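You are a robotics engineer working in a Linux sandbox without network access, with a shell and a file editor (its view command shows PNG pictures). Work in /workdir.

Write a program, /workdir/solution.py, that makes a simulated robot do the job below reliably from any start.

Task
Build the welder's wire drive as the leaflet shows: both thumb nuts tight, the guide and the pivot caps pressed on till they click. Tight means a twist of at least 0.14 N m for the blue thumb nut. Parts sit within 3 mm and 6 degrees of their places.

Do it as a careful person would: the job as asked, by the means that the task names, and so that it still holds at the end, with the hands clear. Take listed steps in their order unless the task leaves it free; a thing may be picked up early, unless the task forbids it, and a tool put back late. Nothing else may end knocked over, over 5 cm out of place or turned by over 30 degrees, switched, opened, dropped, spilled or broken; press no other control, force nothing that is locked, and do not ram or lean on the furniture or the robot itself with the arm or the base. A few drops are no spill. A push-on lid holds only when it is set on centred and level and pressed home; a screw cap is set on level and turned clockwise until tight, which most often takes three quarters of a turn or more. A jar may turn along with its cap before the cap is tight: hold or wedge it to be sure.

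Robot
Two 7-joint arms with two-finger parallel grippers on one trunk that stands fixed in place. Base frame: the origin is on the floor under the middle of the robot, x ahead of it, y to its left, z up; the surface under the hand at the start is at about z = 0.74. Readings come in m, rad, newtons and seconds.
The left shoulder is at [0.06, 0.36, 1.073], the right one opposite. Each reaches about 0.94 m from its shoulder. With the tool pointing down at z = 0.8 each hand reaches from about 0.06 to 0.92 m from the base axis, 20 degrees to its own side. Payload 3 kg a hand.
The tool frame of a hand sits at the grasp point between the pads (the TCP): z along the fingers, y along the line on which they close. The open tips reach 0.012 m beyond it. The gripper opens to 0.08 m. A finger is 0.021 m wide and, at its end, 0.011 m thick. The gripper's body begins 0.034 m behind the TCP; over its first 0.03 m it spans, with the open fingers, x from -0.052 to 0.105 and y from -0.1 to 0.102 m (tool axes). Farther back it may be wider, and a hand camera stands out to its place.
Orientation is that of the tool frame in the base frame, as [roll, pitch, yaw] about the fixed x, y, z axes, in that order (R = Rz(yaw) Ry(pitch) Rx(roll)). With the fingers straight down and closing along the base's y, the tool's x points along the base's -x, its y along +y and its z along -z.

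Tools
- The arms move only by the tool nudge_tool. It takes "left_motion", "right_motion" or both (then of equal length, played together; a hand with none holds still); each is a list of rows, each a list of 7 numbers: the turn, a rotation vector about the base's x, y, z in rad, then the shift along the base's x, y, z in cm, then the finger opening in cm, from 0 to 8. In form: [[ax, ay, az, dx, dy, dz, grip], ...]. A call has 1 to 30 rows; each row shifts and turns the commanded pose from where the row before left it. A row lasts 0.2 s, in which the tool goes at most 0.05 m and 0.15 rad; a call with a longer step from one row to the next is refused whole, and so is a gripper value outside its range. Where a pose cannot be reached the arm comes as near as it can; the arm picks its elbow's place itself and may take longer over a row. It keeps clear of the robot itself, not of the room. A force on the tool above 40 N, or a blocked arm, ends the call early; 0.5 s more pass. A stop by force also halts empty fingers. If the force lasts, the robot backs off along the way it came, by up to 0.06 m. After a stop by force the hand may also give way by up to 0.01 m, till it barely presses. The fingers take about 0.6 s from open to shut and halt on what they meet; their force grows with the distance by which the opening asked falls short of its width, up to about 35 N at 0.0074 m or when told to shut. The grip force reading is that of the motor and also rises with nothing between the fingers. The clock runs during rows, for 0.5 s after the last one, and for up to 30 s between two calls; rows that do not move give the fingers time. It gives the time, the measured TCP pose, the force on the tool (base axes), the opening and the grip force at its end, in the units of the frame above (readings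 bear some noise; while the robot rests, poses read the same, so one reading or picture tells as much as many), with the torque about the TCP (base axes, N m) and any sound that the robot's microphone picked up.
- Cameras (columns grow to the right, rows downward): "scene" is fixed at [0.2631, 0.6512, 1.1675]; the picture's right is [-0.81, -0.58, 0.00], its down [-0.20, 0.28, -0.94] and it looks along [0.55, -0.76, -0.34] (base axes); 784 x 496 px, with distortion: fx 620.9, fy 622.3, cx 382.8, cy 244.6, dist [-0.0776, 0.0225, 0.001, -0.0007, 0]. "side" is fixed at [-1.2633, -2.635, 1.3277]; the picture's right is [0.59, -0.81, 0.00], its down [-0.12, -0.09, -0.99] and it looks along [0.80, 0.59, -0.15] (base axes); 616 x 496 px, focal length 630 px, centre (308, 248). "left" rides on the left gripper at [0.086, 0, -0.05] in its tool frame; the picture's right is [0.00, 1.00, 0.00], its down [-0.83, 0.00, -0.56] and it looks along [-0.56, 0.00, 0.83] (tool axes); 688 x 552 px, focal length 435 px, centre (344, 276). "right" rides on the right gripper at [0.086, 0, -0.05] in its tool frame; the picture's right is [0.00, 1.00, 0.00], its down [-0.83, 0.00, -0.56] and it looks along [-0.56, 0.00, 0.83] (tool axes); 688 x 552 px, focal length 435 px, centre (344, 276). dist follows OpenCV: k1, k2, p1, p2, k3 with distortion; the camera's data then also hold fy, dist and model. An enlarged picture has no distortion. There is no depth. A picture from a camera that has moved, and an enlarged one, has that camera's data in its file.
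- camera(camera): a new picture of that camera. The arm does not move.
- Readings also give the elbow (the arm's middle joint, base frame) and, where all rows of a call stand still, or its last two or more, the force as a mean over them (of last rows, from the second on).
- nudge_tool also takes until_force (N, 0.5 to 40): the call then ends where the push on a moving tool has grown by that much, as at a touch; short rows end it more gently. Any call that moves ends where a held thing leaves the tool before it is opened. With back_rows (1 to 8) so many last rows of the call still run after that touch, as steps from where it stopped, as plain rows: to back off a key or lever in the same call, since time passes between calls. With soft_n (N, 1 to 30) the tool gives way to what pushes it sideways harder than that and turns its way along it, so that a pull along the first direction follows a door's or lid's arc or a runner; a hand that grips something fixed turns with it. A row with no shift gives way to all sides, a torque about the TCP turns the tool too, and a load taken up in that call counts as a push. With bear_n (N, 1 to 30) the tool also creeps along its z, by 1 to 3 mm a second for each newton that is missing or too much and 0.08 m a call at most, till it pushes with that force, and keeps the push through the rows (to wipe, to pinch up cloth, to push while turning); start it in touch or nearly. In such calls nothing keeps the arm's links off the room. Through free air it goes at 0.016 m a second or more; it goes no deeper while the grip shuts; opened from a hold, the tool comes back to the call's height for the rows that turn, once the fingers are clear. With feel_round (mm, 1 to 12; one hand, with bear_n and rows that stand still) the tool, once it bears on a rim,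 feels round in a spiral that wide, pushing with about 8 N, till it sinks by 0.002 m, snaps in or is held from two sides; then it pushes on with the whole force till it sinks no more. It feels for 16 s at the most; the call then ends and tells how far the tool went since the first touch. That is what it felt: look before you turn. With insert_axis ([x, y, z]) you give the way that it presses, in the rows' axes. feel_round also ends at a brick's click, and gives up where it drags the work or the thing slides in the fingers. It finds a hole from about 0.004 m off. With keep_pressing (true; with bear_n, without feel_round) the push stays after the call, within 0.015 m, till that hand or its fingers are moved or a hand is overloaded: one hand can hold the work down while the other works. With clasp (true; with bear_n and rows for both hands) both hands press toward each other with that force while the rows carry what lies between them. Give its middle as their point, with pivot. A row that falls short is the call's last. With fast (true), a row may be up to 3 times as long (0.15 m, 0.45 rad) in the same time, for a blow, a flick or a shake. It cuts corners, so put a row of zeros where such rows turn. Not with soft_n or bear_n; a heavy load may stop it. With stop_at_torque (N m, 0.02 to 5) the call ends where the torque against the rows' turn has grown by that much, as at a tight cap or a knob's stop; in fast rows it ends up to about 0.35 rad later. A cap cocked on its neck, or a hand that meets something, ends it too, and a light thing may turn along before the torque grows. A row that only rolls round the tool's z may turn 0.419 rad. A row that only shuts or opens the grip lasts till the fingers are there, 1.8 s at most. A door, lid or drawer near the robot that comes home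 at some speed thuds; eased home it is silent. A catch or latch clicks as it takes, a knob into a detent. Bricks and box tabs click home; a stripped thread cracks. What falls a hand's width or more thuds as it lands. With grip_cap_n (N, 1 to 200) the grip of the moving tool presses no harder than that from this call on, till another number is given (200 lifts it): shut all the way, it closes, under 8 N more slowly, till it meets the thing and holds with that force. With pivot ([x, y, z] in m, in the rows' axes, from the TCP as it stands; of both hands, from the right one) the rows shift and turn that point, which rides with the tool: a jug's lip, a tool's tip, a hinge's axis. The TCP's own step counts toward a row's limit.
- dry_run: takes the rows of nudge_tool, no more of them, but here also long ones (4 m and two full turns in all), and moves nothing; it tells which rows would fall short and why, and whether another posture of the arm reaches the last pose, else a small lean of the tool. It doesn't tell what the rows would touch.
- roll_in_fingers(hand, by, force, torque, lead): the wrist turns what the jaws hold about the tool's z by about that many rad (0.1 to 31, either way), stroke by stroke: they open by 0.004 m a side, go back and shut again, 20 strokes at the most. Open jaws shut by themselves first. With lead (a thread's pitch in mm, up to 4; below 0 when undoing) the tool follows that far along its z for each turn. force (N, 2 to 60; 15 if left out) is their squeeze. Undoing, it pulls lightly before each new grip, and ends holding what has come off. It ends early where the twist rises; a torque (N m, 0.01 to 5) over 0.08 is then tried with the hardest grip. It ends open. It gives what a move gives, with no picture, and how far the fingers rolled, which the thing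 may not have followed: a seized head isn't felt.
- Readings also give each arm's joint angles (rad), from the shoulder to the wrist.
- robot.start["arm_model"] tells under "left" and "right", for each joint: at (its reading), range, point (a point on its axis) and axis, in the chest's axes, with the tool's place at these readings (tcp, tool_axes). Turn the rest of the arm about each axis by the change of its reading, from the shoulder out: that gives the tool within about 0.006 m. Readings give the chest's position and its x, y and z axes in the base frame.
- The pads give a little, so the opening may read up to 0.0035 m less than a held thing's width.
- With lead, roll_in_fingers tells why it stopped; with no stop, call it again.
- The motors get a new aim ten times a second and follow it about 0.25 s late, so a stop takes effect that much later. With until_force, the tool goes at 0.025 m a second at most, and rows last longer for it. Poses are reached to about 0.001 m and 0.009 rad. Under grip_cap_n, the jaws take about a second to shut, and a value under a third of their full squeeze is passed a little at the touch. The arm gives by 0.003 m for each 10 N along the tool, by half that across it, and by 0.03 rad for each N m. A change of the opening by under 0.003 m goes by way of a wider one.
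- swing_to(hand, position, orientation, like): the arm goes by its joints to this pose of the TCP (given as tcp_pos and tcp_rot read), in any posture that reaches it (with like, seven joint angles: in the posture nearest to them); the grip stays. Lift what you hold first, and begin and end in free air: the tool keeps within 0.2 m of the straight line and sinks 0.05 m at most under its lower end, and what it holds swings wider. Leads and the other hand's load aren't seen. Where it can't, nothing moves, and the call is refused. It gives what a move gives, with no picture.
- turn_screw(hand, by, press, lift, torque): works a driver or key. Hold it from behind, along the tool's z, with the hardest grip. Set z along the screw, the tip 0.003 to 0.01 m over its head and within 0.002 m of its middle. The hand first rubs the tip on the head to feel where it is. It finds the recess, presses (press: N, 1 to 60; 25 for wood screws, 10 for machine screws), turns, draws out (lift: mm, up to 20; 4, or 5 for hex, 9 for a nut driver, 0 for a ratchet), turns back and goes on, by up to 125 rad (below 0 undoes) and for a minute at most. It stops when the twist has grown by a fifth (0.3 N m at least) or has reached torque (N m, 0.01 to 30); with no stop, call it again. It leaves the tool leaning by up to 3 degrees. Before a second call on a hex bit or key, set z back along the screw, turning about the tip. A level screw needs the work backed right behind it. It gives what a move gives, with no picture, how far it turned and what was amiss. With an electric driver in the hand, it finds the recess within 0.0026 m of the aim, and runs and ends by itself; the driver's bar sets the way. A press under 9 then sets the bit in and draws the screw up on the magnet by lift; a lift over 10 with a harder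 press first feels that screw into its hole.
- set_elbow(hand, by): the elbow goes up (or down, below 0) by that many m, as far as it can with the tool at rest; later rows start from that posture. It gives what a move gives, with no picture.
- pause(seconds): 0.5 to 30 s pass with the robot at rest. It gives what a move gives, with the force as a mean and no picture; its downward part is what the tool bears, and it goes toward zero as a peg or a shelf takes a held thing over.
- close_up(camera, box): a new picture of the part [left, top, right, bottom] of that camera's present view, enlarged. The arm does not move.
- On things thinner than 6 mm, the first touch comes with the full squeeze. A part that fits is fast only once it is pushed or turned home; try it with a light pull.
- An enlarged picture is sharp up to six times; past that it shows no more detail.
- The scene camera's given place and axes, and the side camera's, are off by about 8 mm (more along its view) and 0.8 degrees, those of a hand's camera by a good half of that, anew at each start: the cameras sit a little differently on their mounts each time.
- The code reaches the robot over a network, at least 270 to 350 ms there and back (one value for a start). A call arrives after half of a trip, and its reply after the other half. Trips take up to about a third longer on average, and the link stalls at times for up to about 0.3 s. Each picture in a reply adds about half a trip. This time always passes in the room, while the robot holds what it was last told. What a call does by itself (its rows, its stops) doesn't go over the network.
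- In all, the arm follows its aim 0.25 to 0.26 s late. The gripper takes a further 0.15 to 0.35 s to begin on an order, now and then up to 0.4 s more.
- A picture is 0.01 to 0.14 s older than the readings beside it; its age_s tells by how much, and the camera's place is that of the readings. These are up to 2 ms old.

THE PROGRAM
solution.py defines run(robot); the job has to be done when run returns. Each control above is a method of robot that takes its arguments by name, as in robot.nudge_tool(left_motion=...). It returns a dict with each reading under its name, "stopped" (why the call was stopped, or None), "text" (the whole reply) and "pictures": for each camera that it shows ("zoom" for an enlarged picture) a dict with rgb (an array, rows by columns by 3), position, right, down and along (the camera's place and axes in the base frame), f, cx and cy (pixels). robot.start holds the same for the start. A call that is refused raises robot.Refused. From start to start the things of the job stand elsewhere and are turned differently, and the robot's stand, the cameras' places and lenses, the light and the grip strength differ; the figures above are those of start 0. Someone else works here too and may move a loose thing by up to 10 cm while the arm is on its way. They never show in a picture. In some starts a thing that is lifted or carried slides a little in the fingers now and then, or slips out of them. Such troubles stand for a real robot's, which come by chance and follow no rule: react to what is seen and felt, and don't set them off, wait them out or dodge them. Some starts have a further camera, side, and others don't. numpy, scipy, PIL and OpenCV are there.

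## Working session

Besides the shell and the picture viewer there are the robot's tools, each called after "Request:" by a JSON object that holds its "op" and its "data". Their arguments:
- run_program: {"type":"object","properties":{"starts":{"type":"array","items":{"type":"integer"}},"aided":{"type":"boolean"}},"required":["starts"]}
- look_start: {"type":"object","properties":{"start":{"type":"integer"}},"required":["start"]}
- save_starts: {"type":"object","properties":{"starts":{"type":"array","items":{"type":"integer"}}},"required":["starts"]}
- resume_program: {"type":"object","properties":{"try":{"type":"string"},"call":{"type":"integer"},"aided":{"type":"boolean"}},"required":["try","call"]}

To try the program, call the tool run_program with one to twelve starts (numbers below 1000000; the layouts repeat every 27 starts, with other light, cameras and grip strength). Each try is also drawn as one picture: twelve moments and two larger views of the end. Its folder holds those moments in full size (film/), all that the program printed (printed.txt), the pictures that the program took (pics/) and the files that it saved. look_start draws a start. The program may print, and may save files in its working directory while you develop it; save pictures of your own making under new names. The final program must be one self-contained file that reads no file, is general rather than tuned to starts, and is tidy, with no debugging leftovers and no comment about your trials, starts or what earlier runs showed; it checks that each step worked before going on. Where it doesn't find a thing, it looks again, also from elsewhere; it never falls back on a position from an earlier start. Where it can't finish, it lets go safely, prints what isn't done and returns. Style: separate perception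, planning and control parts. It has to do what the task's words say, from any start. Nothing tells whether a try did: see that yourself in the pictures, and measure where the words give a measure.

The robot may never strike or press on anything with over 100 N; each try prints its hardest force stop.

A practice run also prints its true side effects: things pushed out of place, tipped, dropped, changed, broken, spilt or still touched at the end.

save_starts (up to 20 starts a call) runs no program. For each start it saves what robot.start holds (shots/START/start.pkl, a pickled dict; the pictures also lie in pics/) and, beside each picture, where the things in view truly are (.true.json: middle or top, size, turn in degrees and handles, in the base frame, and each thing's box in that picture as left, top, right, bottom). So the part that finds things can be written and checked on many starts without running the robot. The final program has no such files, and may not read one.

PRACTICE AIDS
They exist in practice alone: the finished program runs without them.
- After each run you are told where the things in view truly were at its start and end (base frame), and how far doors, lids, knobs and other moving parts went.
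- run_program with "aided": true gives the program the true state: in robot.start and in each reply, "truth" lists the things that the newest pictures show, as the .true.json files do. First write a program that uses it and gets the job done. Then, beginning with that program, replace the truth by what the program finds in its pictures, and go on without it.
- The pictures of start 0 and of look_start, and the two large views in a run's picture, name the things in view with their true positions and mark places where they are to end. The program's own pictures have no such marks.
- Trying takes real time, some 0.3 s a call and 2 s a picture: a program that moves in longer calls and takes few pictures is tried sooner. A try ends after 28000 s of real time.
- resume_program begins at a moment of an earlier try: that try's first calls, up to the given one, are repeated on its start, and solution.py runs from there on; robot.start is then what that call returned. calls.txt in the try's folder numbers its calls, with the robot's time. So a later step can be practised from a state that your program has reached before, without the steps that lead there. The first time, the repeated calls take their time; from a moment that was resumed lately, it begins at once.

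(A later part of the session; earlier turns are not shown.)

```bash
cd /workdir && cat src/c_plan.py src/d_control.py
```

```text
# ======================================================================================
# Planning
# ======================================================================================

REACH_MARGIN = 7 * MM
JAW_PLAY = 4.5 * MM
LEAST_CLEARANCE, GOOD_CLEARANCE = 1.2 * MM, 5 * MM
LEANS = np.array([0, -4, 4, -8, 8, -12, 12, -16, -20, -24, -28, -32, -36, -40]) * DEG
STAGING_COST = 1.6


def bearing(side, point):
    offset = point - SHOULDER[side]
    return np.arctan2(offset[1], offset[0])


def yaw_limits(side, point):
    return bearing(side, point) + np.array(YAW_RANGE[side]) + [0.25, -0.25]


def reach_to_spare(side, pose):
    """By how much the arm is short of its full stretch in this pose."""
    along = pose.axes[:, 2]
    flange = pose.pos - WRIST_TO_TCP * along - SHOULDER[side]
    axial = flange @ along
    return ARM_LENGTH - np.hypot(axial, norm(flange - axial * along) - WRIST_OFFSET)


def within_reach(side, pose, margin):
    """The pose, drawn toward the shoulder as far as the arm needs."""
    inward = rot_z(bearing(side, pose.pos))[:, 0] * -1
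    for _ in range(3):
        pose = pose.shifted(inward * max(0.0, margin - reach_to_spare(side, pose)))
    return pose


def viewpoint(side, point, distance, turn, lean):
    """A pose in which the hand's camera looks at the point; `turn` counts from the arm's bearing."""
    pose = ToolPose(np.zeros(3), np.clip(bearing(side, point) + turn, *yaw_limits(side, point)), lean)
    return within_reach(side, pose.shifted(point - pose.axes @ (CAMERA_AT + distance * CAMERA_ALONG)), 0.02)


def park_pose(side):
    return ToolPose(SHOULDER[side] + [0.42, np.sign(SHOULDER[side][1]) * 0.05, -0.09])


def open_for(grip):
    return min(grip.width + 2 * JAW_PLAY, FULL_OPEN)


def hand_points(opening):
    """Points on the fingers and under the gripper's body, in the tool frame."""
    across = np.linspace(-FINGER_HALF_WIDTH, FINGER_HALF_WIDTH, 5)
    outline = millimetres((0, 12), (5.5, 12), (11, 12), (14, 2), (17, -8), (22, -20), (27, -30), (0, -8))
    fingers = [(x, sign * (opening / 2 + y), z) for x in across for y, z in outline for sign in (-1, 1)]
    body = [(x, y, -0.034) for x in (-0.045, -0.022, 0, 0.022, 0.045) for y in np.linspace(-0.1, 0.1, 17)]
    camera = [(x, y, -0.034) for x in (0.06, 0.075, 0.09, 0.105) for y in (-0.025, -0.012, 0, 0.012, 0.025)]
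    return np.array(fingers + body + camera)


def clearance(points, obstacles):
    """The least gap between points and upright cylinders that they come down on from above."""
    beside = norm(points[:, None, :2] - obstacles[:, :2]) - obstacles[:, 3]
    return np.maximum(beside, points[:, None, 2] - obstacles[:, 2]).min(initial=1.0)


def grip_pose(part_pose, grip, yaw, lean):
    """The hand's pose that holds the part this way. A leaning finger has its lowest corner at
    the grip's height, near the part's middle."""
    pose = ToolPose(part_pose.place([grip.offset, 0, grip.tips + FINGER_HALF_WIDTH * abs(np.sin(lean))]), yaw, lean)
    return pose.shifted(rot_z(yaw)[:, 0] * 7 * MM * np.sin(lean) - TIP * pose.axes[:, 2])


def grip_options(side, part_pose, grip, lean, obstacles, far_edge):
    """The free and reachable poses of a hand on a part at this pose, each with a cost that
    grows as it comes near obstacles or out beyond the far edge of the work."""
    low, high = yaw_limits(side, part_pose.pos)
    step, phase = (10 * DEG, 0.0) if grip.angle is None else (np.pi, part_pose.yaw + grip.angle)
    hand = hand_points(open_for(grip))
    near = obstacles[(norm(obstacles[:, :2] - part_pose.pos[:2]) < 0.15 + obstacles[:, 3])
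                     & (obstacles[:, 2] > part_pose.pos[2] + 0.5 * MM)]
    options = []
    for yaw in phase + step * np.arange(np.ceil((low - phase) / step), np.floor((high - phase) / step) + 1):
        pose = grip_pose(part_pose, grip, yaw, lean)
        if reach_to_spare(side, pose) > REACH_MARGIN:
            points = pose.pos + hand @ pose.axes.T
            gap = clearance(points, near)
            if gap > LEAST_CLEARANCE:
                options.append((pose, max(0.0, GOOD_CLEARANCE - gap) / (2 * MM)
                                + max(0.0, points[:, 0].max() - far_edge) / (40 * MM)))
    return options


@dataclass
class Transfer:
    """How a hand takes a part from one pose to another."""
    cost: float
    side: str
    grip: Grip
    pick: ToolPose
    place: ToolPose
    target: Pose


def plan_transfer(side, bench, part, source, targets):
    """The best way for a hand to take the part from the source pose to one of the targets, or None."""
    kind, obstacles, far_edge = part.kind, bench.obstacles(but=part), bench.corners()[:, 0].max()
    best = None
    for lean in LEANS:
        for rank, grip in enumerate(kind.grips):
            base = abs(lean) / (8 * DEG) + 2 * (rank > 0)
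            picks = [] if best and base > best.cost else grip_options(side, source, grip, lean, obstacles, far_edge)
            for target in targets if picks else ():
                for place, place_cost in grip_options(side, target, grip, lean, obstacles, far_edge):
                    for pick_pose, pick_cost in picks:
                        turn = place.yaw - pick_pose.yaw
                        if kind.period and abs(wrap(source.yaw + turn - target.yaw, kind.period)) > DEG:
                            continue
                        cost = base + pick_cost + place_cost + 0.1 * abs(turn) + style_cost(side, kind, target, place)
                        if best is None or cost < best.cost:
                            best = Transfer(cost, side, grip, pick_pose, place, target)
    return best


def style_cost(side, kind, target, place):
    """An arm is best held with its roller under the camera, and a nut with the wrist wound back."""
    if kind is ARM:
        return 0.5 * (1 + np.cos(place.yaw - target.yaw))
    if kind is NUT:
        return 0.3 * (yaw_limits(side, target.pos)[1] - place.yaw)
    return 0.1 * abs(place.yaw - bearing(side, target.pos))


def free_spots(bench, part, count=8):
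    """Level places with room for the part and a hand, the best for both arms first."""
    hull = cv2.convexHull(np.float32(bench.corners()[:, :2]))
    spots = bench.on_surface(grid_round(bench.corners().mean(axis=0), 0.3, 12 * MM))
    spots = spots[[cv2.pointPolygonTest(hull, (x, y), True) > 0 for x, y, _ in spots]]
    spots = spots[spots[:, 2] < bench.plate.pos[2] - MM]
    obstacles = bench.obstacles(but=part)
    gaps = norm(spots[:, None, :2] - obstacles[:, :2]) - obstacles[:, 3]
    room = np.where(obstacles[:, 2] > spots[:, None, 2] + MM, gaps, 1.0).min(axis=1)
    to_edge = np.abs(BOARD_HALF - np.abs(bench.board.local(spots)[:, :2]).max(axis=1))
    size = max(abs(x - middle_of(part.kind)) + radius for x, _, radius, _ in part.kind.bulk)
    stretch = sum(np.maximum(0.0, norm(spots[:, :2] - shoulder[:2]) - 0.77) for shoulder in SHOULDER.values())
    merit = np.minimum(room - size, 22 * MM) + 0.3 * np.minimum(to_edge - size, 15 * MM) - 0.6 * stretch
    merit -= 6 * MM * (spots[:, 2] < bench.board.pos[2] - MM)
    merit[(room < size + 4 * MM) | (to_edge < size + 2 * MM)] = -np.inf
    chosen = []
    while len(chosen) < count and merit.max() > -np.inf:
        chosen.append(spots[merit.argmax()])
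        merit[norm(spots - chosen[-1]) < 25 * MM] = -np.inf
    return chosen


def middle_of(kind):
    """Where a part's middle lies on its x axis."""
    return np.mean([min(x - radius for x, _, radius, _ in kind.bulk), max(x + radius for x, _, radius, _ in kind.bulk)])


def poses_at(spot, kind):
    yaws = np.arange(0, max(kind.period, 1e-3), 30 * DEG)
    return [Pose(spot - rot_z(yaw)[:, 0] * middle_of(kind), yaw) for yaw in yaws]


def plan_next_move(builder, bench, part, seat):
    """The next transfer that brings a part toward its seat: the builder's own to the seat, or
    either hand's to a spot that suits the builder better. Gives (transfer or None, is it the last)."""
    goal = [seat.on(bench.plate)]
    direct = plan_transfer(builder, bench, part, part.pose, goal)
    best, least = direct, direct.cost if direct else np.inf
    for rank, spot in enumerate(free_spots(bench, part) if least > STAGING_COST else ()):
        for pose in poses_at(spot, part.kind) if rank < 3 or best is None else ():
            onward = plan_transfer(builder, bench, part, pose, goal)
            cost = STAGING_COST + 0.2 * rank + (onward.cost if onward else np.inf)
            for side in SHOULDER if cost < least else ():
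                staging = plan_transfer(side, bench, part, part.pose, [pose])
                if staging and cost + 0.4 * staging.cost < least:
                    best, least = staging, cost + 0.4 * staging.cost
    return best, best is direct


def turning_range(side, axis, grip, lean, obstacles):
    """The widest span of yaws (high, low) through which a hand can turn a part on this axis."""
    hand, spans = hand_points(open_for(grip)), [[]]
    for yaw in np.arange(*yaw_limits(side, axis.pos)[::-1], -5 * DEG):
        pose = grip_pose(axis, grip, yaw, lean)
        if reach_to_spare(side, pose) > REACH_MARGIN and clearance(pose.pos + hand @ pose.axes.T, obstacles) > LEAST_CLEARANCE:
            spans[-1].append(yaw)
        else:
            spans.append([])
    span = max(spans, key=len) or [0.0]
    return span[0], span[-1]


# ======================================================================================
# Control
# ======================================================================================

STILL = [(np.zeros(3), np.zeros(3))]


class Setback(Exception):
    """A step went wrong in a way that a new look and a new try may mend."""


class Hand:
    """One arm with its gripper and camera."""

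    def __init__(self, robot, side):
        self.robot, self.side = robot, side
        self.mount, self.bias = np.zeros(6), np.zeros(3)
        self.reply, self.heard = robot.start, ""
        self.hold = None
        self.opening_asked = FULL_OPEN
        self.aim_pos, self.aim_axes = self.pos, self.axes

    # ---- readings

    def reading(self, name):
        return self.reply[f"{self.side}_{name}"]

    @property
    def pos(self):
        return self.reading("tcp_pos") + self.bias

    @property
    def axes(self):
        return Rotation.from_euler("xyz", self.reading("tcp_rot")).as_matrix()

    @property
    def opening(self):
        return self.reading("opening")

    @property
    def pose(self):
        axes, middle = self.axes, yaw_limits(self.side, self.pos).mean()
        return ToolPose(self.pos, middle + wrap(np.arctan2(-axes[0, 1], axes[1, 1]) - middle), np.arcsin(-axes[2, 0]))

    def holds(self, grip):
        return -4.5 * MM < self.opening - grip.width < 2 * MM

    # ---- moves

    def play(self, rows, **options):
        """Runs rows of (turn, shift), keeps track of the arm's aim, and gives the reason of a stop."""
        motion = [[*map(float, turn), *map(float, 100 * shift), float(100 * self.opening_asked)] for turn, shift in rows]
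        self.reply = self.robot.nudge_tool(**{f"{self.side}_motion": motion}, **options)
        self.heard += "".join(line for line in self.reply["text"].splitlines() if line.startswith("heard"))
        for turn, shift in rows:
            self.aim_pos = self.aim_pos + shift
            self.aim_axes = Rotation.from_rotvec(turn).as_matrix() @ self.aim_axes
        lag = Rotation.from_matrix(self.axes @ self.aim_axes.T).as_rotvec()
        note("play", self, options, (self.pos - self.aim_pos) / MM)
        yielded = self.reply["stopped"] or {"bear_n", "soft_n"} & set(options) or norm(self.pos - self.aim_pos) > 8 * MM
        self.aim_pos = self.aim_pos + (1.0 if yielded else 0.3) * (self.pos - self.aim_pos)
        self.aim_axes = Rotation.from_rotvec((1.0 if yielded else 0.5) * lag).as_matrix() @ self.aim_axes
        return self.reply["stopped"]

    def rows_through(self, legs, turn_step=0.135):
        """Rows through the legs of a path, each a (pose, longest step)."""
        rows, start = [], replace(self.pose, pos=self.aim_pos)
        pos, axes = self.aim_pos, self.aim_axes
        for goal, step in legs:
            turn = np.hypot(goal.yaw - start.yaw, goal.lean - start.lean)
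            count = int(max(np.ceil(norm(goal.pos - start.pos) / step), np.ceil(turn / turn_step)))
            for k in range(1, count + 1):
                pose = within_reach(self.side, start.blend(goal, k / count), 2 * MM)
                rows.append((Rotation.from_matrix(pose.axes @ axes.T).as_rotvec(), pose.pos - pos))
                pos, axes = pose.pos, pose.axes
            start = goal
        return rows

    def follow(self, legs, settle=0, **options):
        """Goes along a path; gives the reason if it was stopped on the way."""
        rows = self.rows_through(legs) + STILL * settle
        for first in range(0, len(rows), 30):
            if self.play(rows[first:first + 30], **options):
                return self.reply["stopped"]
        return None

    def travel(self, goal, height, opening=None):
        """Rises to the height, goes across and comes to rest at the goal."""
        step = 25 * MM if self.hold else 38 * MM
        legs = [(goal.at_least(height), step)] + [(goal, step)] * int(goal.pos[2] < height)
        if self.pos[2] < height - 8 * MM:
            legs.insert(0, (self.pose.at_least(height), 20 * MM))
        if opening is not None:
            self.opening_asked = opening
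        stop = self.follow(legs, settle=2)
        if stop:
            raise Setback(f"the {self.side} hand was stopped on its way: {stop}")

    def lower(self, goal, force, slow=8 * MM):
        """Comes straight down on the goal, the last stretch slowly; tells whether it met something."""
        line = goal.at_least(self.aim_pos[2] - 5 * MM)
        return bool(self.follow([(line, 5 * MM), (goal.raised(min(slow, line.pos[2] - goal.pos[2])), 5 * MM),
                                 (goal, 1.6 * MM)], until_force=force))

    def set_opening(self, opening, **options):
        self.opening_asked = opening
        self.play(STILL, **options)

    # ---- pictures

    def developed(self, picture):
        """A picture's own place tells the hand's more truly than the readings do."""
        change = picture["position"] - self.axes @ CAMERA_AT - self.pos
        self.bias, self.aim_pos = self.bias + change, self.aim_pos + change
        return View(picture, self.mount)

    def look(self):
        return self.developed(self.robot.camera(camera=self.side)["pictures"][self.side])

    def zoom(self, point, radius):
        """An enlarged picture of a ball round this point."""
        whole = self.robot.start["pictures"][self.side]
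        size = np.array(whole["rgb"].shape[1::-1])
        camera = np.column_stack([[0, 1, 0], np.cross(CAMERA_ALONG, [0, 1, 0]), CAMERA_ALONG])
        q = (self.axes.T @ (point - self.pos) - CAMERA_AT) @ camera - self.mount[:3]
        middle = np.array([whole["cx"], whole["cy"]]) + whole["f"] * q[:2] / q[2]
        part = size * np.clip(2 * whole["f"] * radius * norm(q) / q[2] ** 2 / size[1], 1 / 6, 0.95)
        corner = np.clip(middle - part / 2, 0, size - part)
        box = [int(round(v)) for v in (*corner, *(corner + part))]
        return self.developed(self.robot.close_up(camera=self.side, box=box)["pictures"]["zoom"])

    def zoom_on(self, part_kind, pose, margin):
        reach = max(abs(x - middle_of(part_kind)) + radius for x, _, radius, _ in part_kind.bulk)
        return self.zoom(pose.place([middle_of(part_kind), 0, 0.8 * part_kind.height]), reach + margin)
```

```bash
cd /workdir && cat src/e_job.py tools/dev.py tools/plansim.py tools/sheet.py tools/show.py
```

```text
# ======================================================================================
# The job
# ======================================================================================

# Viewpoints as (distance, turn from the arm's bearing, lean).
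PLATE_VIEWS = ((0.28, 0, 0), (0.21, 80, 0), (0.24, -50, 0), (0.20, -115, -10), (0.27, -180, -30), (0.22, -180, -5))
BOARD_VIEWS = ((0.34, 0, -12), (0.23, -70, 0), (0.23, 85, 0), (0.26, 175, -25))
SEARCH_POINTS = ((0.72, 0.26), (0.72, 0.08), (0.72, 0.42), (0.62, 0.2), (0.82, 0.2))
NUT_TORQUE = 0.22


class Job:
    def __init__(self, robot):
        self.robot = robot
        self.hands = {side: Hand(robot, side) for side in SHOULDER}
        self.builder = self.helper = self.bench = None

    @property
    def travel_z(self):
        return (self.bench.plate.pos[2] if self.bench else TABLE_Z + PLATE_HEIGHT) + 96 * MM

    def go(self, hand, pose, opening=None):
        """Takes a hand to a pose, once the other one is out of its way."""
        for other in self.hands.values():
            if other is not hand and norm(other.pos - park_pose(other.side).pos) > 0.03:
                other.travel(park_pose(other.side), self.travel_z)
        hand.travel(pose, self.travel_z, opening)

    def view_of(self, hand, point, distance, turn, lean):
        self.go(hand, viewpoint(hand.side, point, distance, turn * DEG, lean * DEG).at_least(self.travel_z))
        return hand.look()

    def views_round(self, sides):
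        """Pictures of the table from one place after another."""
        for x, y in SEARCH_POINTS:
            for side in sides:
                point = np.array([x, y * np.sign(SHOULDER[side][1]), TABLE_Z])
                yield self.view_of(self.hands[side], point, 0.38, 0, -10)

    def first_views(self, sides):
        for side in sides:
            yield View(self.robot.start["pictures"][side], self.hands[side].mount)
        yield from self.views_round(sides)

    # ---- finding things

    def survey_plate(self):
        """Finds the plate, and calibrates the camera of the hand that is nearer to it."""
        z = TABLE_Z + PLATE_HEIGHT
        for view in self.first_views(("left", "right")):
            plate, _ = find_plate(view, z, [], 9 * MM)
            if plate is None:
                continue
            self.builder, self.helper = sorted(self.hands.values(), key=lambda hand: norm(SHOULDER[hand.side] - plate.pos))
            sightings = []
            for place in PLATE_VIEWS:
                view = self.view_of(self.builder, plate.pos, *place)
                seen, screws = find_plate(view, z, [], 12 * MM)
                if seen and norm(seen.pos - plate.pos) > 25 * MM:
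                    plate, sightings = seen, []
                sightings += [(view.picture, screws)] * bool(seen)
            if len(sightings) >= 4:
                mount, plate, residual = calibrate_on_plate(sightings, plate)
                note("calibrated", mount[:3] / MM, mount[3:] / DEG, plate.pos / MM, plate.yaw / DEG, residual)
                if residual < 0.6:
                    self.builder.mount, self.bench = mount, Bench(plate)
                    return
        raise Setback("the drive plate wasn't found")

    def survey_board(self):
        """Finds the board with its parts, and calibrates the helper's camera on them."""
        z, bench = self.bench.table_z + BOARD_HEIGHT, self.bench
        for view in self.first_views((self.helper.side, self.builder.side)):
            board, _ = find_board(view, z)
            for _ in range(3 if board else 0):
                view = self.view_of(self.helper, board.pos, *BOARD_VIEWS[0])
                bench.board, whole = find_board(view, z)
                board = bench.board or board
                if whole:
                    parts = find_parts(view, grid_round(board.pos, 0.17, 1.2 * MM), bench.missing())
                    views = [view] + [self.view_of(self.helper, board.pos, *place) for place in BOARD_VIEWS[1:]]
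                    mount, residual = calibrate_on_parts([view.picture for view in views], parts)
                    note("calibrated", mount[:3] / MM, mount[3:] / DEG, len(parts), residual)
                    if residual < 0.8:
                        self.helper.mount = mount
                        for view in views[::3]:
                            self.take_stock(View(view.picture, mount))
                        return
        raise Setback("the parts board wasn't found")

    def take_stock(self, view):
        """Adds the missing parts that this picture shows to the known ones."""
        bench = self.bench
        board, whole = find_board(view, bench.board.pos[2])
        if whole:
            bench.board = board
        places = bench.on_surface(grid_round(bench.board.pos, 0.3, 1.2 * MM))
        fitted = [Part(seat.kind, seat.on(bench.plate)) for seat in bench.fitted]
        bench.loose += find_parts(view, places, bench.missing(), bench.loose + fitted)
        note("stock", bench)

    def search_parts(self, kind):
        """Looks the table over afresh, till a part of this kind is found."""
        bench = self.bench
        bench.loose = []
        for place in BOARD_VIEWS:
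            self.take_stock(self.view_of(self.helper, bench.board.pos, 0.38, *place[1:]))
            if not bench.missing():
                return
        for view in self.views_round(SHOULDER):
            if any(part.kind is kind for part in bench.loose):
                return
            self.take_stock(view)

    def follow_plate(self):
        """Measures the plate again from where the builder is, or else from higher up."""
        bench, hand = self.bench, self.builder
        for place in (None, *PLATE_VIEWS):
            view = self.view_of(hand, bench.plate.pos, place[0] + 0.04, *place[1:]) if place else hand.look()
            plate, screws = find_plate(view, bench.plate.pos[2], bench.fitted, 1.5 * MM)
            if plate:
                moved = norm(plate.place(SCREWS) - bench.plate.place(SCREWS)).max()
                note("plate", (plate.pos - bench.plate.pos) / MM, wrap(plate.yaw - bench.plate.yaw) / DEG)
                if moved < 4 * MM or len(screws) > 2:
                    bench.plate = plate
                    return place is None and moved < 4 * MM
        raise Setback("the drive plate isn't where it was")

    # ---- taking and setting down

    def take(self, part, plan):
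        """Picks a part up as planned; the hand ends holding it, still on the ground."""
        hand, kind = self.hands[plan.side], part.kind
        self.go(hand, plan.pick.at_least(self.travel_z), open_for(plan.grip))
        seen = locate(hand.zoom_on(kind, part.pose, 16 * MM), kind, part.pose, 12 * MM)
        if seen is None:
            self.bench.loose.remove(part)
            raise Setback(f"the {kind.name} isn't where it was")
        turn, shift, part.pose = (seen.yaw - part.pose.yaw) * bool(kind.period), norm(seen.pos - part.pose.pos), seen
        if shift > 4 * MM or abs(turn) > 6 * DEG:
            raise Setback(f"the {kind.name} has moved")
        self.bench.loose.remove(part)
        goal = grip_pose(seen, plan.grip, plan.pick.yaw + turn, plan.pick.lean)
        if hand.lower(goal, force=6, slow=0):
            raise Setback(f"the fingers met something beside the {kind.name}")
        hand.set_opening(0.0)
        view = hand.zoom_on(kind, seen, 10 * MM)
        gripped = locate(view, kind, seen, 4 * MM) if hand.holds(plan.grip) else None
        if gripped is None:
            hand.set_opening(open_for(plan.grip))
            raise Setback(f"the {kind.name} wasn't gripped well")
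        tool = hand.pose
        hand.hold = Hold(kind, plan.grip, Pose(tool.local(gripped.pos), gripped.yaw - tool.yaw), tool.lean)
        note("hold", hand.hold.within.pos / MM, hand.hold.within.yaw / DEG)
        return shift_in_hand(view, hand.hold, tool)

    def check_hold(self, hand, reference):
        """Looks at the held part again, and allows for a slide since the reference was taken."""
        hold, tool = hand.hold, hand.pose
        if not hand.holds(hold.grip):
            raise Setback(f"the {hold.kind.name} has left the fingers")
        shift = shift_in_hand(hand.zoom_on(hold.kind, hold.part_at(tool), 10 * MM), hold, hand.pose) - reference
        note("slide", shift[:3] / MM, shift[3] / DEG)

    def let_go(self, hand):
        hand.set_opening(open_for(hand.hold.grip))
        hand.hold = None
        hand.travel(hand.pose.at_least(self.travel_z), self.travel_z)

    def stage(self, part, plan):
        """Sets a part down where the builder can take it better."""
        hand = self.hands[plan.side]
        reference = self.take(part, plan)
        self.go(hand, hand.hold.tool_at(plan.target, plan.place.yaw).at_least(self.travel_z))
        self.check_hold(hand, reference)
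        goal = hand.hold.tool_at(plan.target, plan.place.yaw)
        hand.lower(goal.raised(-3 * MM), force=3)
        note("set down", (hand.hold.part_at(hand.pose).pos - plan.target.pos) / MM)
        self.bench.loose.append(Part(part.kind, plan.target))
        self.let_go(hand)

    # ---- fitting

    def height(self, seat):
        """How far the held part is over its seat."""
        return self.builder.hold.part_at(self.builder.pose).pos[2] - seat.on(self.bench.plate).pos[2]

    def fit(self, part, seat, plan):
        hand, bench = self.builder, self.bench
        reference = self.take(part, plan)
        for _ in range(3):
            self.go(hand, hand.hold.tool_at(seat.on(bench.plate), plan.place.yaw).at_least(self.travel_z))
            if self.follow_plate():
                break
        self.check_hold(hand, reference)
        hand.heard = ""
        goal = hand.hold.tool_at(seat.on(bench.plate), plan.place.yaw)
        if part.kind is NUT:
            self.screw_on(seat, goal)
        else:
            self.slide_on(seat, goal)
            if part.kind in (GUIDE, CAP):
                self.press_home(seat)
        self.let_go(hand)
        height = height_over_seat(hand.zoom_on(part.kind, seat.on(bench.plate), 15 * MM), seat, bench.plate)
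        note("FITTED", seat.kind, height and height / MM)
        bench.fitted.append(seat)

    def slide_on(self, seat, goal):
        hand = self.builder
        entry = seat.pin_top - seat.z
        depth = entry - 2.5 * MM if seat.kind in (GUIDE, CAP) else 1.5 * MM
        for attempt in range(5):
            hand.lower(goal.raised(-3 * MM), force=6)
            note("height", self.height(seat) / MM, "off", (hand.pos - goal.pos)[:2] / MM)
            if self.height(seat) < depth:
                return
            if seat.kind is PINION and self.height(seat) < 12 * MM:
                goal = hand.hold.tool_at(seat.on(self.bench.plate), goal.yaw + 8 * DEG)
                hand.follow([(goal.raised(14 * MM), 3 * MM)])
                continue
            hand.play(STILL * 5, bear_n=10, feel_round=3, insert_axis=[0, 0, -1])
            note("height", self.height(seat) / MM, "off", (hand.pos - goal.pos)[:2] / MM)
            if self.height(seat) < depth:
                return
            goal = replace(goal, pos=np.r_[hand.pos[:2], goal.pos[2]])
        raise Setback(f"the {seat} won't go down")

    def press_home(self, seat):
        hand = self.builder
        for force in (16, 26, 34):
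            if "snap" in hand.heard:
                return
            hand.follow([(hand.pose.raised(-self.height(seat) - 12 * MM), 1.6 * MM)], until_force=force)
            note("pressed", self.height(seat) / MM)

    def screw_on(self, seat, goal):
        hand, bench = self.builder, self.bench
        hold = hand.hold
        hand.lower(goal.raised(seat.pin_top - seat.z - 3 * MM), force=3)
        note("height", self.height(seat) / MM, "off", (hand.pos - goal.pos)[:2] / MM)
        axis = seat.on(bench.plate)
        high, low = turning_range(hand.side, axis, hold.grip, goal.lean, bench.obstacles())
        note("range", high / DEG, low / DEG)
        for stroke_count in range(14):
            start = hand.pose
            turn = start.yaw - low
            count = int(np.ceil(turn / 0.3))
            drop = THREAD_PITCH * turn / (2 * np.pi)
            rows = [(np.array([0, 0, -turn / count]), -UP * drop / count)] * count
            stop = hand.play(rows, stop_at_torque=0.15, bear_n=3)
            note("turned", (start.yaw - hand.pose.yaw) / DEG, self.height(seat) / MM, "off", (hand.pos - goal.pos)[:2] / MM)
            if stop:
                break
            hand.set_opening(open_for(hold.grip))
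            count = int(np.ceil((high - hand.pose.yaw) / 0.4))
            centre = np.r_[axis.pos[:2] - hand.aim_pos[:2], 0]
            hand.play([(np.array([0, 0, (high - hand.pose.yaw) / count]), np.zeros(3))] * count + [(np.zeros(3), centre)])
            hand.set_opening(0.0)
        for _ in range(2):
            hand.play([(np.array([0, 0, -0.03]), np.zeros(3))] * 20, stop_at_torque=NUT_TORQUE)

    def build(self, seat):
        """Brings a part to its seat; after a setback it looks again and starts anew."""
        bench = self.bench
        for _ in range(9):
            try:
                parts = [part for part in bench.loose if part.kind is seat.kind]
                if not parts:
                    self.search_parts(seat.kind)
                    continue
                part = min(parts, key=lambda part: norm(part.pose.pos - SHOULDER[self.builder.side]))
                plan, last = plan_next_move(self.builder.side, bench, part, seat)
                note("PLAN", seat.kind, plan, last)
                if plan is None:
                    raise Setback(f"no hand can take the {seat.kind.name}")
                if not last:
                    self.stage(part, plan)
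                    continue
                self.fit(part, seat, plan)
                return
            except Setback as setback:
                note("SETBACK", setback)
                if any(hand.hold for hand in self.hands.values()):
                    raise
        raise Setback(f"the {seat} couldn't be fitted")


def run(robot):
    job = Job(robot)
    try:
        job.survey_plate()
        job.survey_board()
        for seat in SEATS:
            job.build(seat)
    except Setback as setback:
        print("Not done:", setback)
    for hand in job.hands.values():
        hand.travel(park_pose(hand.side), job.travel_z)


import pickle, os, time, sys
np.set_printoptions(precision=2,suppress=True,linewidth=250)
NOTES=open('notes.txt','w') if not os.environ.get('NO_NOTES') else None
VERBOSE=[False]
def fmt(a):
    if isinstance(a,Kind): return a.name.split()[-1]
    if isinstance(a,(float,np.floating)): return f'{a:.2f}'
    if isinstance(a,Transfer): return f'{a.side} cost {a.cost:.1f} w{a.grip.width*1000:.0f} lean {a.pick.lean/DEG:.0f} yaw {a.pick.yaw/DEG:.0f}->{a.place.yaw/DEG:.0f} at {np.round(a.pick.pos*1000)} to {np.round(a.target.pos*1000)}'
    if isinstance(a,Bench): return f'board {np.round(a.board.pos*1000)} n={len(a.loose)} missing {[fmt(k) for k in a.missing()]} '+' '.join(f'{fmt(p.kind)}{np.round(p.pose.pos*1000)}' for p in a.loose)
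    if isinstance(a,Hand):
        r=a.reply; ks=[l[:260] for l in r['text'].split('\n') if not l.startswith(('left_','right_','chest','time_s','left joints','right joints'))]
        return f"{a.side[0]} t{r.get('time_s')} p{np.round(a.pos*1000,1)} y{a.pose.yaw/DEG:.0f} F{a.reading('contact_force')} M{a.reading('moment')} o{a.opening*1000:.1f} g{a.reading('grasp_force')} "+' '.join(ks)
    return str(a)
def note(*a):
    s=' '.join(map(fmt,a))
    if NOTES: NOTES.write(s+'\n'); NOTES.flush()
    if VERBOSE[0]: print(s)
def true_parts(truth):
    out=[]
    for t in truth:
        for k in LOOKS:
            if k.name==t['name']:
                p=Pose(np.array([*t['centre'][:2],t['foot_top_z'][0]]),t['yaw']*DEG)
                if k is ARM: p=Pose(p.place([-0.024,0,0]),p.yaw)
                out.append(Part(k,p))
    return out
def true_plate(truth):
    t=[t for t in truth if t['name']=='drive plate'][0]
    p=Pose(np.array([*t['centre'][:2],0.786]),t['yaw']*DEG); return Pose(p.place([0,-0.028,0]),p.yaw)
def true_bench(th):
    tb=[t for t in th if 'board' in t['name']][0]
    return Bench(true_plate(th),Pose(np.array([*tb['centre'][:2],0.76]),tb['yaw']*DEG),true_parts(th))
_dev=Hand.developed; NPIC=[0]
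def _developed(self,picture):
    NPIC[0]+=1; note('pic',NPIC[0],self.side); return _dev(self,picture)
Hand.developed=_developed
import os,sys,time; os.environ['NO_NOTES']='1'; sys.path.insert(0,'tools')
from lib import *
from lay import things
for s in map(int,sys.argv[1:]):
    b=true_bench(things(s)); out=[]; t=time.time()
    for seat in SEATS:
        o=fmt(seat.kind)
        for _ in range(3):
            part=min((p for p in b.loose if p.kind is seat.kind),key=lambda p:norm(p.pose.pos-SHOULDER['left']))
            plan,last=plan_next_move('left',b,part,seat)
            if plan is None: o+=' NONE'; break
            o+=f" {plan.side[0]}{'*'*seat.kind.grips.index(plan.grip)}{plan.pick.lean/DEG:.0f}{'!' if plan.cost-abs(plan.pick.lean)/8/DEG-2*(plan.grip is not seat.kind.grips[0])>1.5 else ''}{'T' if plan.target.pos[2]<0.75 else ''}"
            if last: break
            part.pose=plan.target
        if seat.kind is NUT and plan: h,l=turning_range('left',seat.on(b.plate),plan.grip,plan.pick.lean,b.obstacles()); o+=f'({(h-l)/DEG:.0f})'
        b.loose.remove(part); b.fitted.append(seat); out.append(o)
    print(s,f'{time.time()-t:.0f}s',', '.join(out),flush=True)
import sys,cv2,numpy as np
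def sheet(files,out,cols=3,w=520):
    ims=[]
    for f in files:
        im=cv2.imread(f) if isinstance(f,str) else f
        im=cv2.resize(im,(w,int(im.shape[0]*w/im.shape[1])),interpolation=cv2.INTER_AREA if im.shape[1]>w else cv2.INTER_CUBIC)
        if isinstance(f,str): cv2.putText(im,f[-32:],(3,14),0,0.45,(0,0,255),1)
        ims.append(im)
    h=max(i.shape[0] for i in ims)
    rows=(len(ims)+cols-1)//cols
    S=np.zeros((rows*h,cols*w,3),np.uint8)
    for k,i in enumerate(ims): S[k//cols*h:k//cols*h+i.shape[0],k%cols*w:k%cols*w+w]=i
    cv2.imwrite(out,S)
if __name__=='__main__':
    sheet(sys.argv[4:],sys.argv[1],int(sys.argv[2]),int(sys.argv[3]))
import sys,pickle,cv2,numpy as np
sys.path.insert(0,'tools'); from sheet import sheet
L=pickle.load(open(sys.argv[1],'rb'))
if len(sys.argv)==2:
    print([(i,l['tag']) for i,l in enumerate(L)]); sys.exit()
idx=eval(sys.argv[4]); ims=[]
for i in idx:
    im=np.ascontiguousarray(L[i]['pic']['rgb'][:,:,::-1]); cv2.putText(im,f"{i} {L[i]['tag']}",(3,18),0,0.6,(0,0,255),1); ims.append(im)
sheet(ims,'v/a.png',int(sys.argv[2]),int(sys.argv[3]))
```

```bash
cd /workdir && ls runs/012_start9 runs/012_start9/pics | head -30; for s in 9 1 11 24; do echo == $s; grep -nE "PLAN|SETBACK|FITTED" runs/012_start$s/notes.txt | cut -c1-150; done
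```

```text
runs/012_start9:
calls.txt
film
film.png
notes.txt
pics
printed.txt
solution.py

runs/012_start9/pics:
000_left.json
000_left.png
000_right.json
000_right.png
000_scene.json
000_scene.png
000_side.json
000_side.png
003_left.json
003_left.png
006_left.json
006_left.png
009_left.json
009_left.png
011_left.json
011_left.png
014_left.json
014_left.png
016_left.json
016_left.png
== 9
130:PLAN gear left cost 0.9 w48 lean 4 yaw 70->90 at [600.  91. 775.] to [610. 308. 786.] True
136:SETBACK the fingers met something beside the black roll gear
137:PLAN gear left cost 0.8 w48 lean 4 yaw 80->90 at [700.  83. 775.] to [610. 308. 786.] True
179:FITTED gear None
184:PLAN gear left cost 0.6 w48 lean 0 yaw -60->-60 at [628.  78. 775.] to [622. 249. 786.] True
210:FITTED gear -2.40
211:PLAN pinion left cost 1.3 w18 lean 0 yaw -20->-20 at [609.   4. 785.] to [593. 274. 786.] True
234:FITTED pinion -0.80
235:PLAN guide left cost 0.3 w15 lean 0 yaw -61->-79 at [736.  33. 788.] to [635. 283. 792.] True
260:FITTED guide 0.80
261:PLAN roll left cost 0.2 w36 lean 0 yaw -60->-70 at [625. -96. 774.] to [610. 309. 802.] True
284:FITTED roll 0.40
285:PLAN roll left cost 0.1 w36 lean 0 yaw -70->-70 at [ 684. -102.  774.] to [622. 249. 802.] True
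308:FITTED roll -0.80
309:PLAN nut left cost 0.1 w26 lean 0 yaw 70->90 at [694.  22. 781.] to [611. 308. 814.] True
367:FITTED nut 0.40
368:PLAN nut left cost 0.7 w26 lean 4 yaw 10->90 at [782.   3. 782.] to [621. 250. 814.] True
426:FITTED nut 1.20
427:PLAN arm left cost 3.2 w20 lean 0 yaw -87->-78 at [796. 103. 784.] to [632. 359. 802.] True
464:SETBACK the red pressure arm at (-75, 24) mm on the plate won't go down
== 1
131:PLAN gear left cost 1.1 w48 lean 0 yaw 70->70 at [619.  32. 774.] to [683. 190. 786.] True
157:FITTED gear 0.40
158:PLAN gear left cost 1.0 w48 lean 0 yaw -90->-70 at [712.  23. 774.] to [683. 250. 786.] True
182:FITTED gear None
183:PLAN pinion left cost 1.3 w18 lean 0 yaw -30->-30 at [627. -66. 784.] to [706. 220. 786.] True
188:SETBACK the fingers met something beside the brass pinion
193:PLAN pinion left cost 1.3 w18 lean 0 yaw 0->0 at [627. -96. 784.] to [706. 220. 786.] True
220:FITTED pinion -0.40
221:PLAN guide left cost 0.2 w15 lean 0 yaw -77->-90 at [616. -22. 788.] to [663. 220. 792.] True
262:FITTED guide 0.40
263:PLAN roll left cost 0.1 w36 lean 0 yaw -90->-90 at [ 627. -151.  774.] to [682. 190. 802.] True
306:FITTED roll 0.80
307:PLAN roll left cost 1.2 w36 lean 8 yaw -70->-90 at [ 696. -151.  775.] to [682. 250. 802.] True
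330:FITTED roll 0.80
331:PLAN nut left cost 0.1 w26 lean 0 yaw 70->80 at [701. -34. 781.] to [682. 190. 814.] True
388:FITTED nut None
389:PLAN nut right cost 0.4 w26 lean 0 yaw 20->210 at [ 759. -161.  781.] to [ 624. -149.  760.] False
409:PLAN nut left cost 0.1 w26 lean 0 yaw 60->90 at [ 624. -149.  781.] to [682. 249. 814.] True
476:FITTED nut 0.80
477:PLAN arm left cost 4.3 w63 lean 12 yaw 0->-150 at [808.  16. 787.] to [721. -63. 760.] False
485:SETBACK the red pressure arm wasn't gripped well
486:PLAN arm right cost 2.9 w20 lean 8 yaw 90->-60 at [809. -73. 785.] to [721. -63. 760.] False
505:PLAN arm left cost 0.8 w20 lean 0 yaw -60->-88 at [721. -63. 784.] to [655. 143. 802.] True
548:FITTED arm None
553:PLAN arm left cost 4.1 w63 lean 12 yaw 0->-30 at [808.  17. 787.] to [721. -21. 760.] False
563:SETBACK the red pressure arm wasn't gripped well
568:PLAN arm left cost 4.1 w63 lean 12 yaw 0->-30 at [808.  16. 787.] to [721. -21. 760.] False
577:SETBACK the red pressure arm wasn't gripped well
582:PLAN arm left cost 4.1 w63 lean 12 yaw 0->-30 at [808.  17. 787.] to [721. -21. 760.] False
591:SETBACK the red pressure arm wasn't gripped well
596:PLAN arm left cost 4.1 w63 lean 12 yaw -0->-30 at [808.  17. 787.] to [721. -21. 760.] False
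605:SETBACK the red pressure arm wasn't gripped well
== 11
130:PLAN gear left cost 0.1 w48 lean 0 yaw 70->70 at [638.  23. 775.] to [632. 286. 786.] True
174:FITTED gear 1.60
175:PLAN gear left cost 0.6 w48 lean 4 yaw -80->-80 at [714.  33. 775.] to [628. 226. 786.] True
217:FITTED gear None
218:PLAN pinion left cost 1.3 w18 lean 0 yaw -10->-10 at [617. -91. 785.] to [607. 258. 786.] True
241:FITTED pinion -1.20
242:PLAN guide left cost 0.3 w15 lean 0 yaw -156->-94 at [651. -44. 788.] to [649. 255. 792.] True
251:SETBACK the white wire guide wasn't gripped well
256:PLAN guide left cost 0.3 w15 lean 0 yaw -156->-94 at [652. -44. 788.] to [649. 255. 792.] True
266:SETBACK the white wire guide wasn't gripped well
271:PLAN guide left cost 0.3 w15 lean 0 yaw -156->-94 at [652. -45. 788.] to [649. 255. 792.] True
281:SETBACK the white wire guide wasn't gripped well
286:PLAN guide left cost 0.3 w15 lean 0 yaw -156->-94 at [652. -46. 788.] to [649. 255. 792.] True
296:SETBACK the white wire guide wasn't gripped well
301:PLAN guide left cost 0.3 w15 lean 0 yaw -155->-94 at [651. -44. 788.] to [649. 255. 792.] True
311:SETBACK the white wire guide wasn't gripped well
== 24
132:PLAN gear left cost 0.5 w48 lean 0 yaw 50->50 at [600. -15. 774.] to [663. 356. 786.] True
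176:FITTED gear 0.00
177:PLAN gear left cost 0.2 w48 lean 0 yaw -100->-100 at [695.   4. 774.] to [637. 302. 786.] True
219:FITTED gear None
220:PLAN pinion left cost 1.3 w18 lean 0 yaw 10->10 at [625. -98. 784.] to [628. 339. 786.] True
243:FITTED pinion -0.80
244:PLAN guide left cost 0.3 w15 lean 0 yaw -81->-116 at [753. -28. 788.] to [667. 320. 792.] True
269:FITTED guide 0.00
270:PLAN roll left cost 0.1 w36 lean 0 yaw 60->60 at [ 638. -182.  774.] to [662. 356. 802.] True
295:FITTED roll 0.00
296:PLAN roll right cost 0.0 w36 lean 0 yaw 20->20 at [ 707. -172.  774.] to [ 637. -141.  760.] False
315:PLAN roll left cost 0.1 w36 lean 0 yaw 60->60 at [ 637. -141.  774.] to [636. 302. 802.] True
339:FITTED roll -0.40
340:PLAN nut left cost 0.1 w26 lean 0 yaw 60->100 at [684. -89. 781.] to [663. 356. 814.] True
416:FITTED nut 0.00
417:PLAN nut left cost 1.2 w26 lean 8 yaw 10->90 at [741. -81. 782.] to [637. 302. 814.] True
425:SETBACK the blue thumb nut wasn't gripped well
430:PLAN nut left cost 0.7 w26 lean 4 yaw 30->70 at [760. -21. 781.] to [637. 302. 814.] True
489:FITTED nut 0.00
490:PLAN arm left cost 3.3 w20 lean 4 yaw -81->-115 at [788.  33. 784.] to [712. 383. 802.] True
533:FITTED arm 6.40
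534:PLAN arm right cost 2.1 w20 lean 4 yaw 99->210 at [805. -76. 784.] to [ 628. -141.  760.] False
553:PLAN arm left cost 0.8 w20 lean 0 yaw -150->-116 at [ 628. -141.  784.] to [647. 248. 802.] True
576:FITTED arm None
577:PLAN cap right cost 0.0 w18 lean 0 yaw 20->20 at [ 770. -172.  775.] to [ 625. -153.  760.] False
587:SETBACK the yellow pivot cap wasn't gripped well
588:PLAN cap right cost 0.2 w18 lean 0 yaw 0->10 at [ 818. -171.  775.] to [ 625. -153.  760.] False
597:SETBACK the yellow pivot cap wasn't gripped well
601:PLAN cap right cost 0.0 w18 lean 0 yaw 20->20 at [ 770. -171.  775.] to [ 625. -153.  760.] False
610:SETBACK the yellow pivot cap wasn't gripped well
611:PLAN cap right cost 0.2 w18 lean 0 yaw 0->10 at [ 818. -171.  775.] to [ 625. -153.  760.] False
620:SETBACK the yellow pivot cap wasn't gripped well
624:PLAN cap right cost 0.0 w18 lean 0 yaw 20->20 at [ 770. -171.  775.] to [ 625. -153.  760.] False
633:SETBACK the yellow pivot cap wasn't gripped well
634:PLAN cap right cost 0.2 w18 lean 0 yaw 0->0 at [ 818. -171.  775.] to [ 625. -153.  760.] False
643:SETBACK the yellow pivot cap wasn't gripped well
```

```bash
cd /workdir && sed -n 242,256p runs/012_start11/notes.txt | cut -c1-330; echo; sed -n 577,597p runs/012_start24/notes.txt | cut -c1-330; echo;  sed -n 553,563p runs/012_start1/notes.txt | cut -c1-330; cat runs/012_start11/calls.txt | sed -n 1,12p | cut -c1-200
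```

```text
PLAN guide left cost 0.3 w15 lean 0 yaw -156->-94 at [651. -44. 788.] to [649. 255. 792.] True
play l t234.4 p[650.7 -42.8 882.3] y-156 F[0.7, -1.0, -0.3] M[0.0, 0.03, -0.02] o23.5 g0.0  {} [-0.54  0.77  0.1 ]
pic 36 left
locate guide 0.83 [-0.8  0.8  0. ]
play l t239.8 p[648.7 -43.8 786.6] y-157 F[0.9, 0.1, 0.4] M[0.01, -0.02, 0.03] o23.5 g0.1  {'until_force': 6} [-1.26 -1.13 -1.52]
play l t241.2 p[648.7 -43.8 786.7] y-157 F[0.7, 0.2, -0.1] M[0.02, 0.0, -0.01] o13.9 g41.0  {} [-0.88 -0.79 -0.96]
pic 37 left
locate guide 0.51 [-2.4  0.   0. ]
play l t243.3 p[648.6 -43.7 786.7] y-157 F[0.5, 0.1, -0.5] M[-0.02, -0.01, -0.02] o24.0 g0.1  {} [-0.62 -0.55 -0.67]
SETBACK the white wire guide wasn't gripped well
play l t249.7 p[479.9 408.7 984.9] y0 F[-1.0, -0.8, -0.5] M[0.02, 0.0, -0.03] o24.0 g0.1  {} [-0.07 -1.31  1.94]
play r t253.0 p[ 652.2  -92.8 1044.1] y24 F[0.1, -0.1, 0.1] M[-0.01, 0.01, -0.01] o80.3 g0.0  {} [-1.82  2.68 -0.72]
pic 38 right
stock board [717. -67. 760.] n=9 missing [] roll[ 690. -107.  760.] roll[ 640. -166.  760.] nut[701. -49. 760.] nut[745. -74. 760.] arm[815.  -2. 760.] arm[809. -83. 760.] guide[652. -44. 760.] cap[772. -12. 760.] cap[ 820. -175.  760.]
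PLAN guide left cost 0.3 w15 lean 0 yaw -156->-94 at [652. -44. 788.] to [649. 255. 792.] True

PLAN cap right cost 0.0 w18 lean 0 yaw 20->20 at [ 770. -172.  775.] to [ 625. -153.  760.] False
play l t761.8 p[480.3 409.8 981.7] y-0 F[0.3, -0.5, 0.3] M[-0.01, 0.03, 0.03] o29.2 g0.0  {} [ 0.35 -0.2  -1.26]
play r t765.2 p[ 768.8 -172.2  881.4] y20 F[-0.2, 0.5, -0.9] M[-0.01, -0.01, 0.02] o27.2 g0.0  {} [-1.22  0.06 -0.33]
pic 90 right
locate cap 0.82 [0. 0. 0.]
play r t771.2 p[ 770.3 -170.7  773.7] y20 F[-0.3, 0.1, -0.4] M[0.0, -0.02, 0.02] o27.2 g0.1  {'until_force': 6} [ 0.18  1.24 -1.01]
play r t772.7 p[ 770.3 -171.   773.5] y20 F[-0.2, 0.8, 0.3] M[0.03, 0.02, 0.02] o17.0 g35.9  {} [ 0.13  0.57 -0.91]
pic 91 right
locate cap 0.38 [0.8 0.8 0. ]
play r t774.4 p[ 770.3 -170.9  773.5] y20 F[-0.5, -0.4, -0.1] M[0.0, 0.01, -0.02] o26.9 g0.0  {} [ 0.19  0.4  -0.54]
SETBACK the yellow pivot cap wasn't gripped well
PLAN cap right cost 0.2 w18 lean 0 yaw 0->10 at [ 818. -171.  775.] to [ 625. -153.  760.] False
play r t777.6 p[ 818.7 -170.8  881.2] y-0 F[0.5, 0.5, -0.4] M[0.01, 0.0, 0.04] o26.9 g0.1  {} [ 0.2   0.16 -0.51]
pic 92 right
locate cap 0.81 [0.  0.8 0. ]
play r t783.7 p[ 818.7 -170.9  775.8] y-0 F[-0.7, 0.1, -0.1] M[-0.02, 0.01, -0.01] o26.9 g0.1  {'until_force': 6} [ 0.1  -0.38  1.07]
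play r t785.0 p[ 818.7 -171.   775.3] y-0 F[-1.2, 0.6, 0.8] M[-0.01, -0.01, -0.02] o16.6 g35.9  {} [ 0.07 -0.36  0.25]
pic 93 right
locate cap 0.31 [ 0.8 -0.8  0. ]
play r t787.0 p[ 818.6 -171.   775.6] y-0 F[-0.8, 0.1, 0.3] M[0.0, -0.03, 0.01] o26.7 g0.1  {} [ 0.05 -0.25  0.27]
SETBACK the yellow pivot cap wasn't gripped well

PLAN arm left cost 4.1 w63 lean 12 yaw 0->-30 at [808.  17. 787.] to [721. -21. 760.] False
play r t707.2 p[ 481.8 -410.8  979. ] y0 F[0.2, 0.4, 0.1] M[-0.04, -0.03, 0.01] o29.4 g0.1  {} [ 1.84 -0.82 -4.02]
play l t711.3 p[811.1  17.7 881.7] y-0 F[0.1, -0.6, -0.4] M[0.0, -0.01, 0.01] o72.6 g0.0  {} [3.36 0.87 0.01]
pic 84 left
locate arm 0.79 [0.8 2.4 0. ]
play l t717.0 p[807.9  18.9 787.8] y0 F[-0.3, -0.5, -0.6] M[-0.04, 0.0, 0.03] o72.6 g0.1  {'until_force': 6} [-0.42 -0.28  0.78]
play l t719.0 p[807.9  18.3 788.4] y0 F[0.4, 0.1, 0.2] M[-0.03, -0.01, 0.0] o61.6 g37.5  {} [-0.29 -0.8   1.15]
pic 85 left
locate arm 0.17 [-4.  0.  0.]
play l t720.8 p[807.9  18.4 788. ] y0 F[0.3, 0.1, -0.2] M[0.02, 0.01, 0.0] o72.0 g0.0  {} [-0.3  -0.56  0.8 ]
SETBACK the red pressure arm wasn't gripped well
1 3.1 s nudge_tool
2 5.4 s nudge_tool
3 5.7 s camera
4 9.4 s nudge_tool
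5 9.8 s camera
6 15.0 s nudge_tool
7 15.3 s camera
8 18.8 s nudge_tool
9 19.1 s camera
10 22.6 s nudge_tool
11 22.9 s camera
12 25.3 s nudge_tool
```

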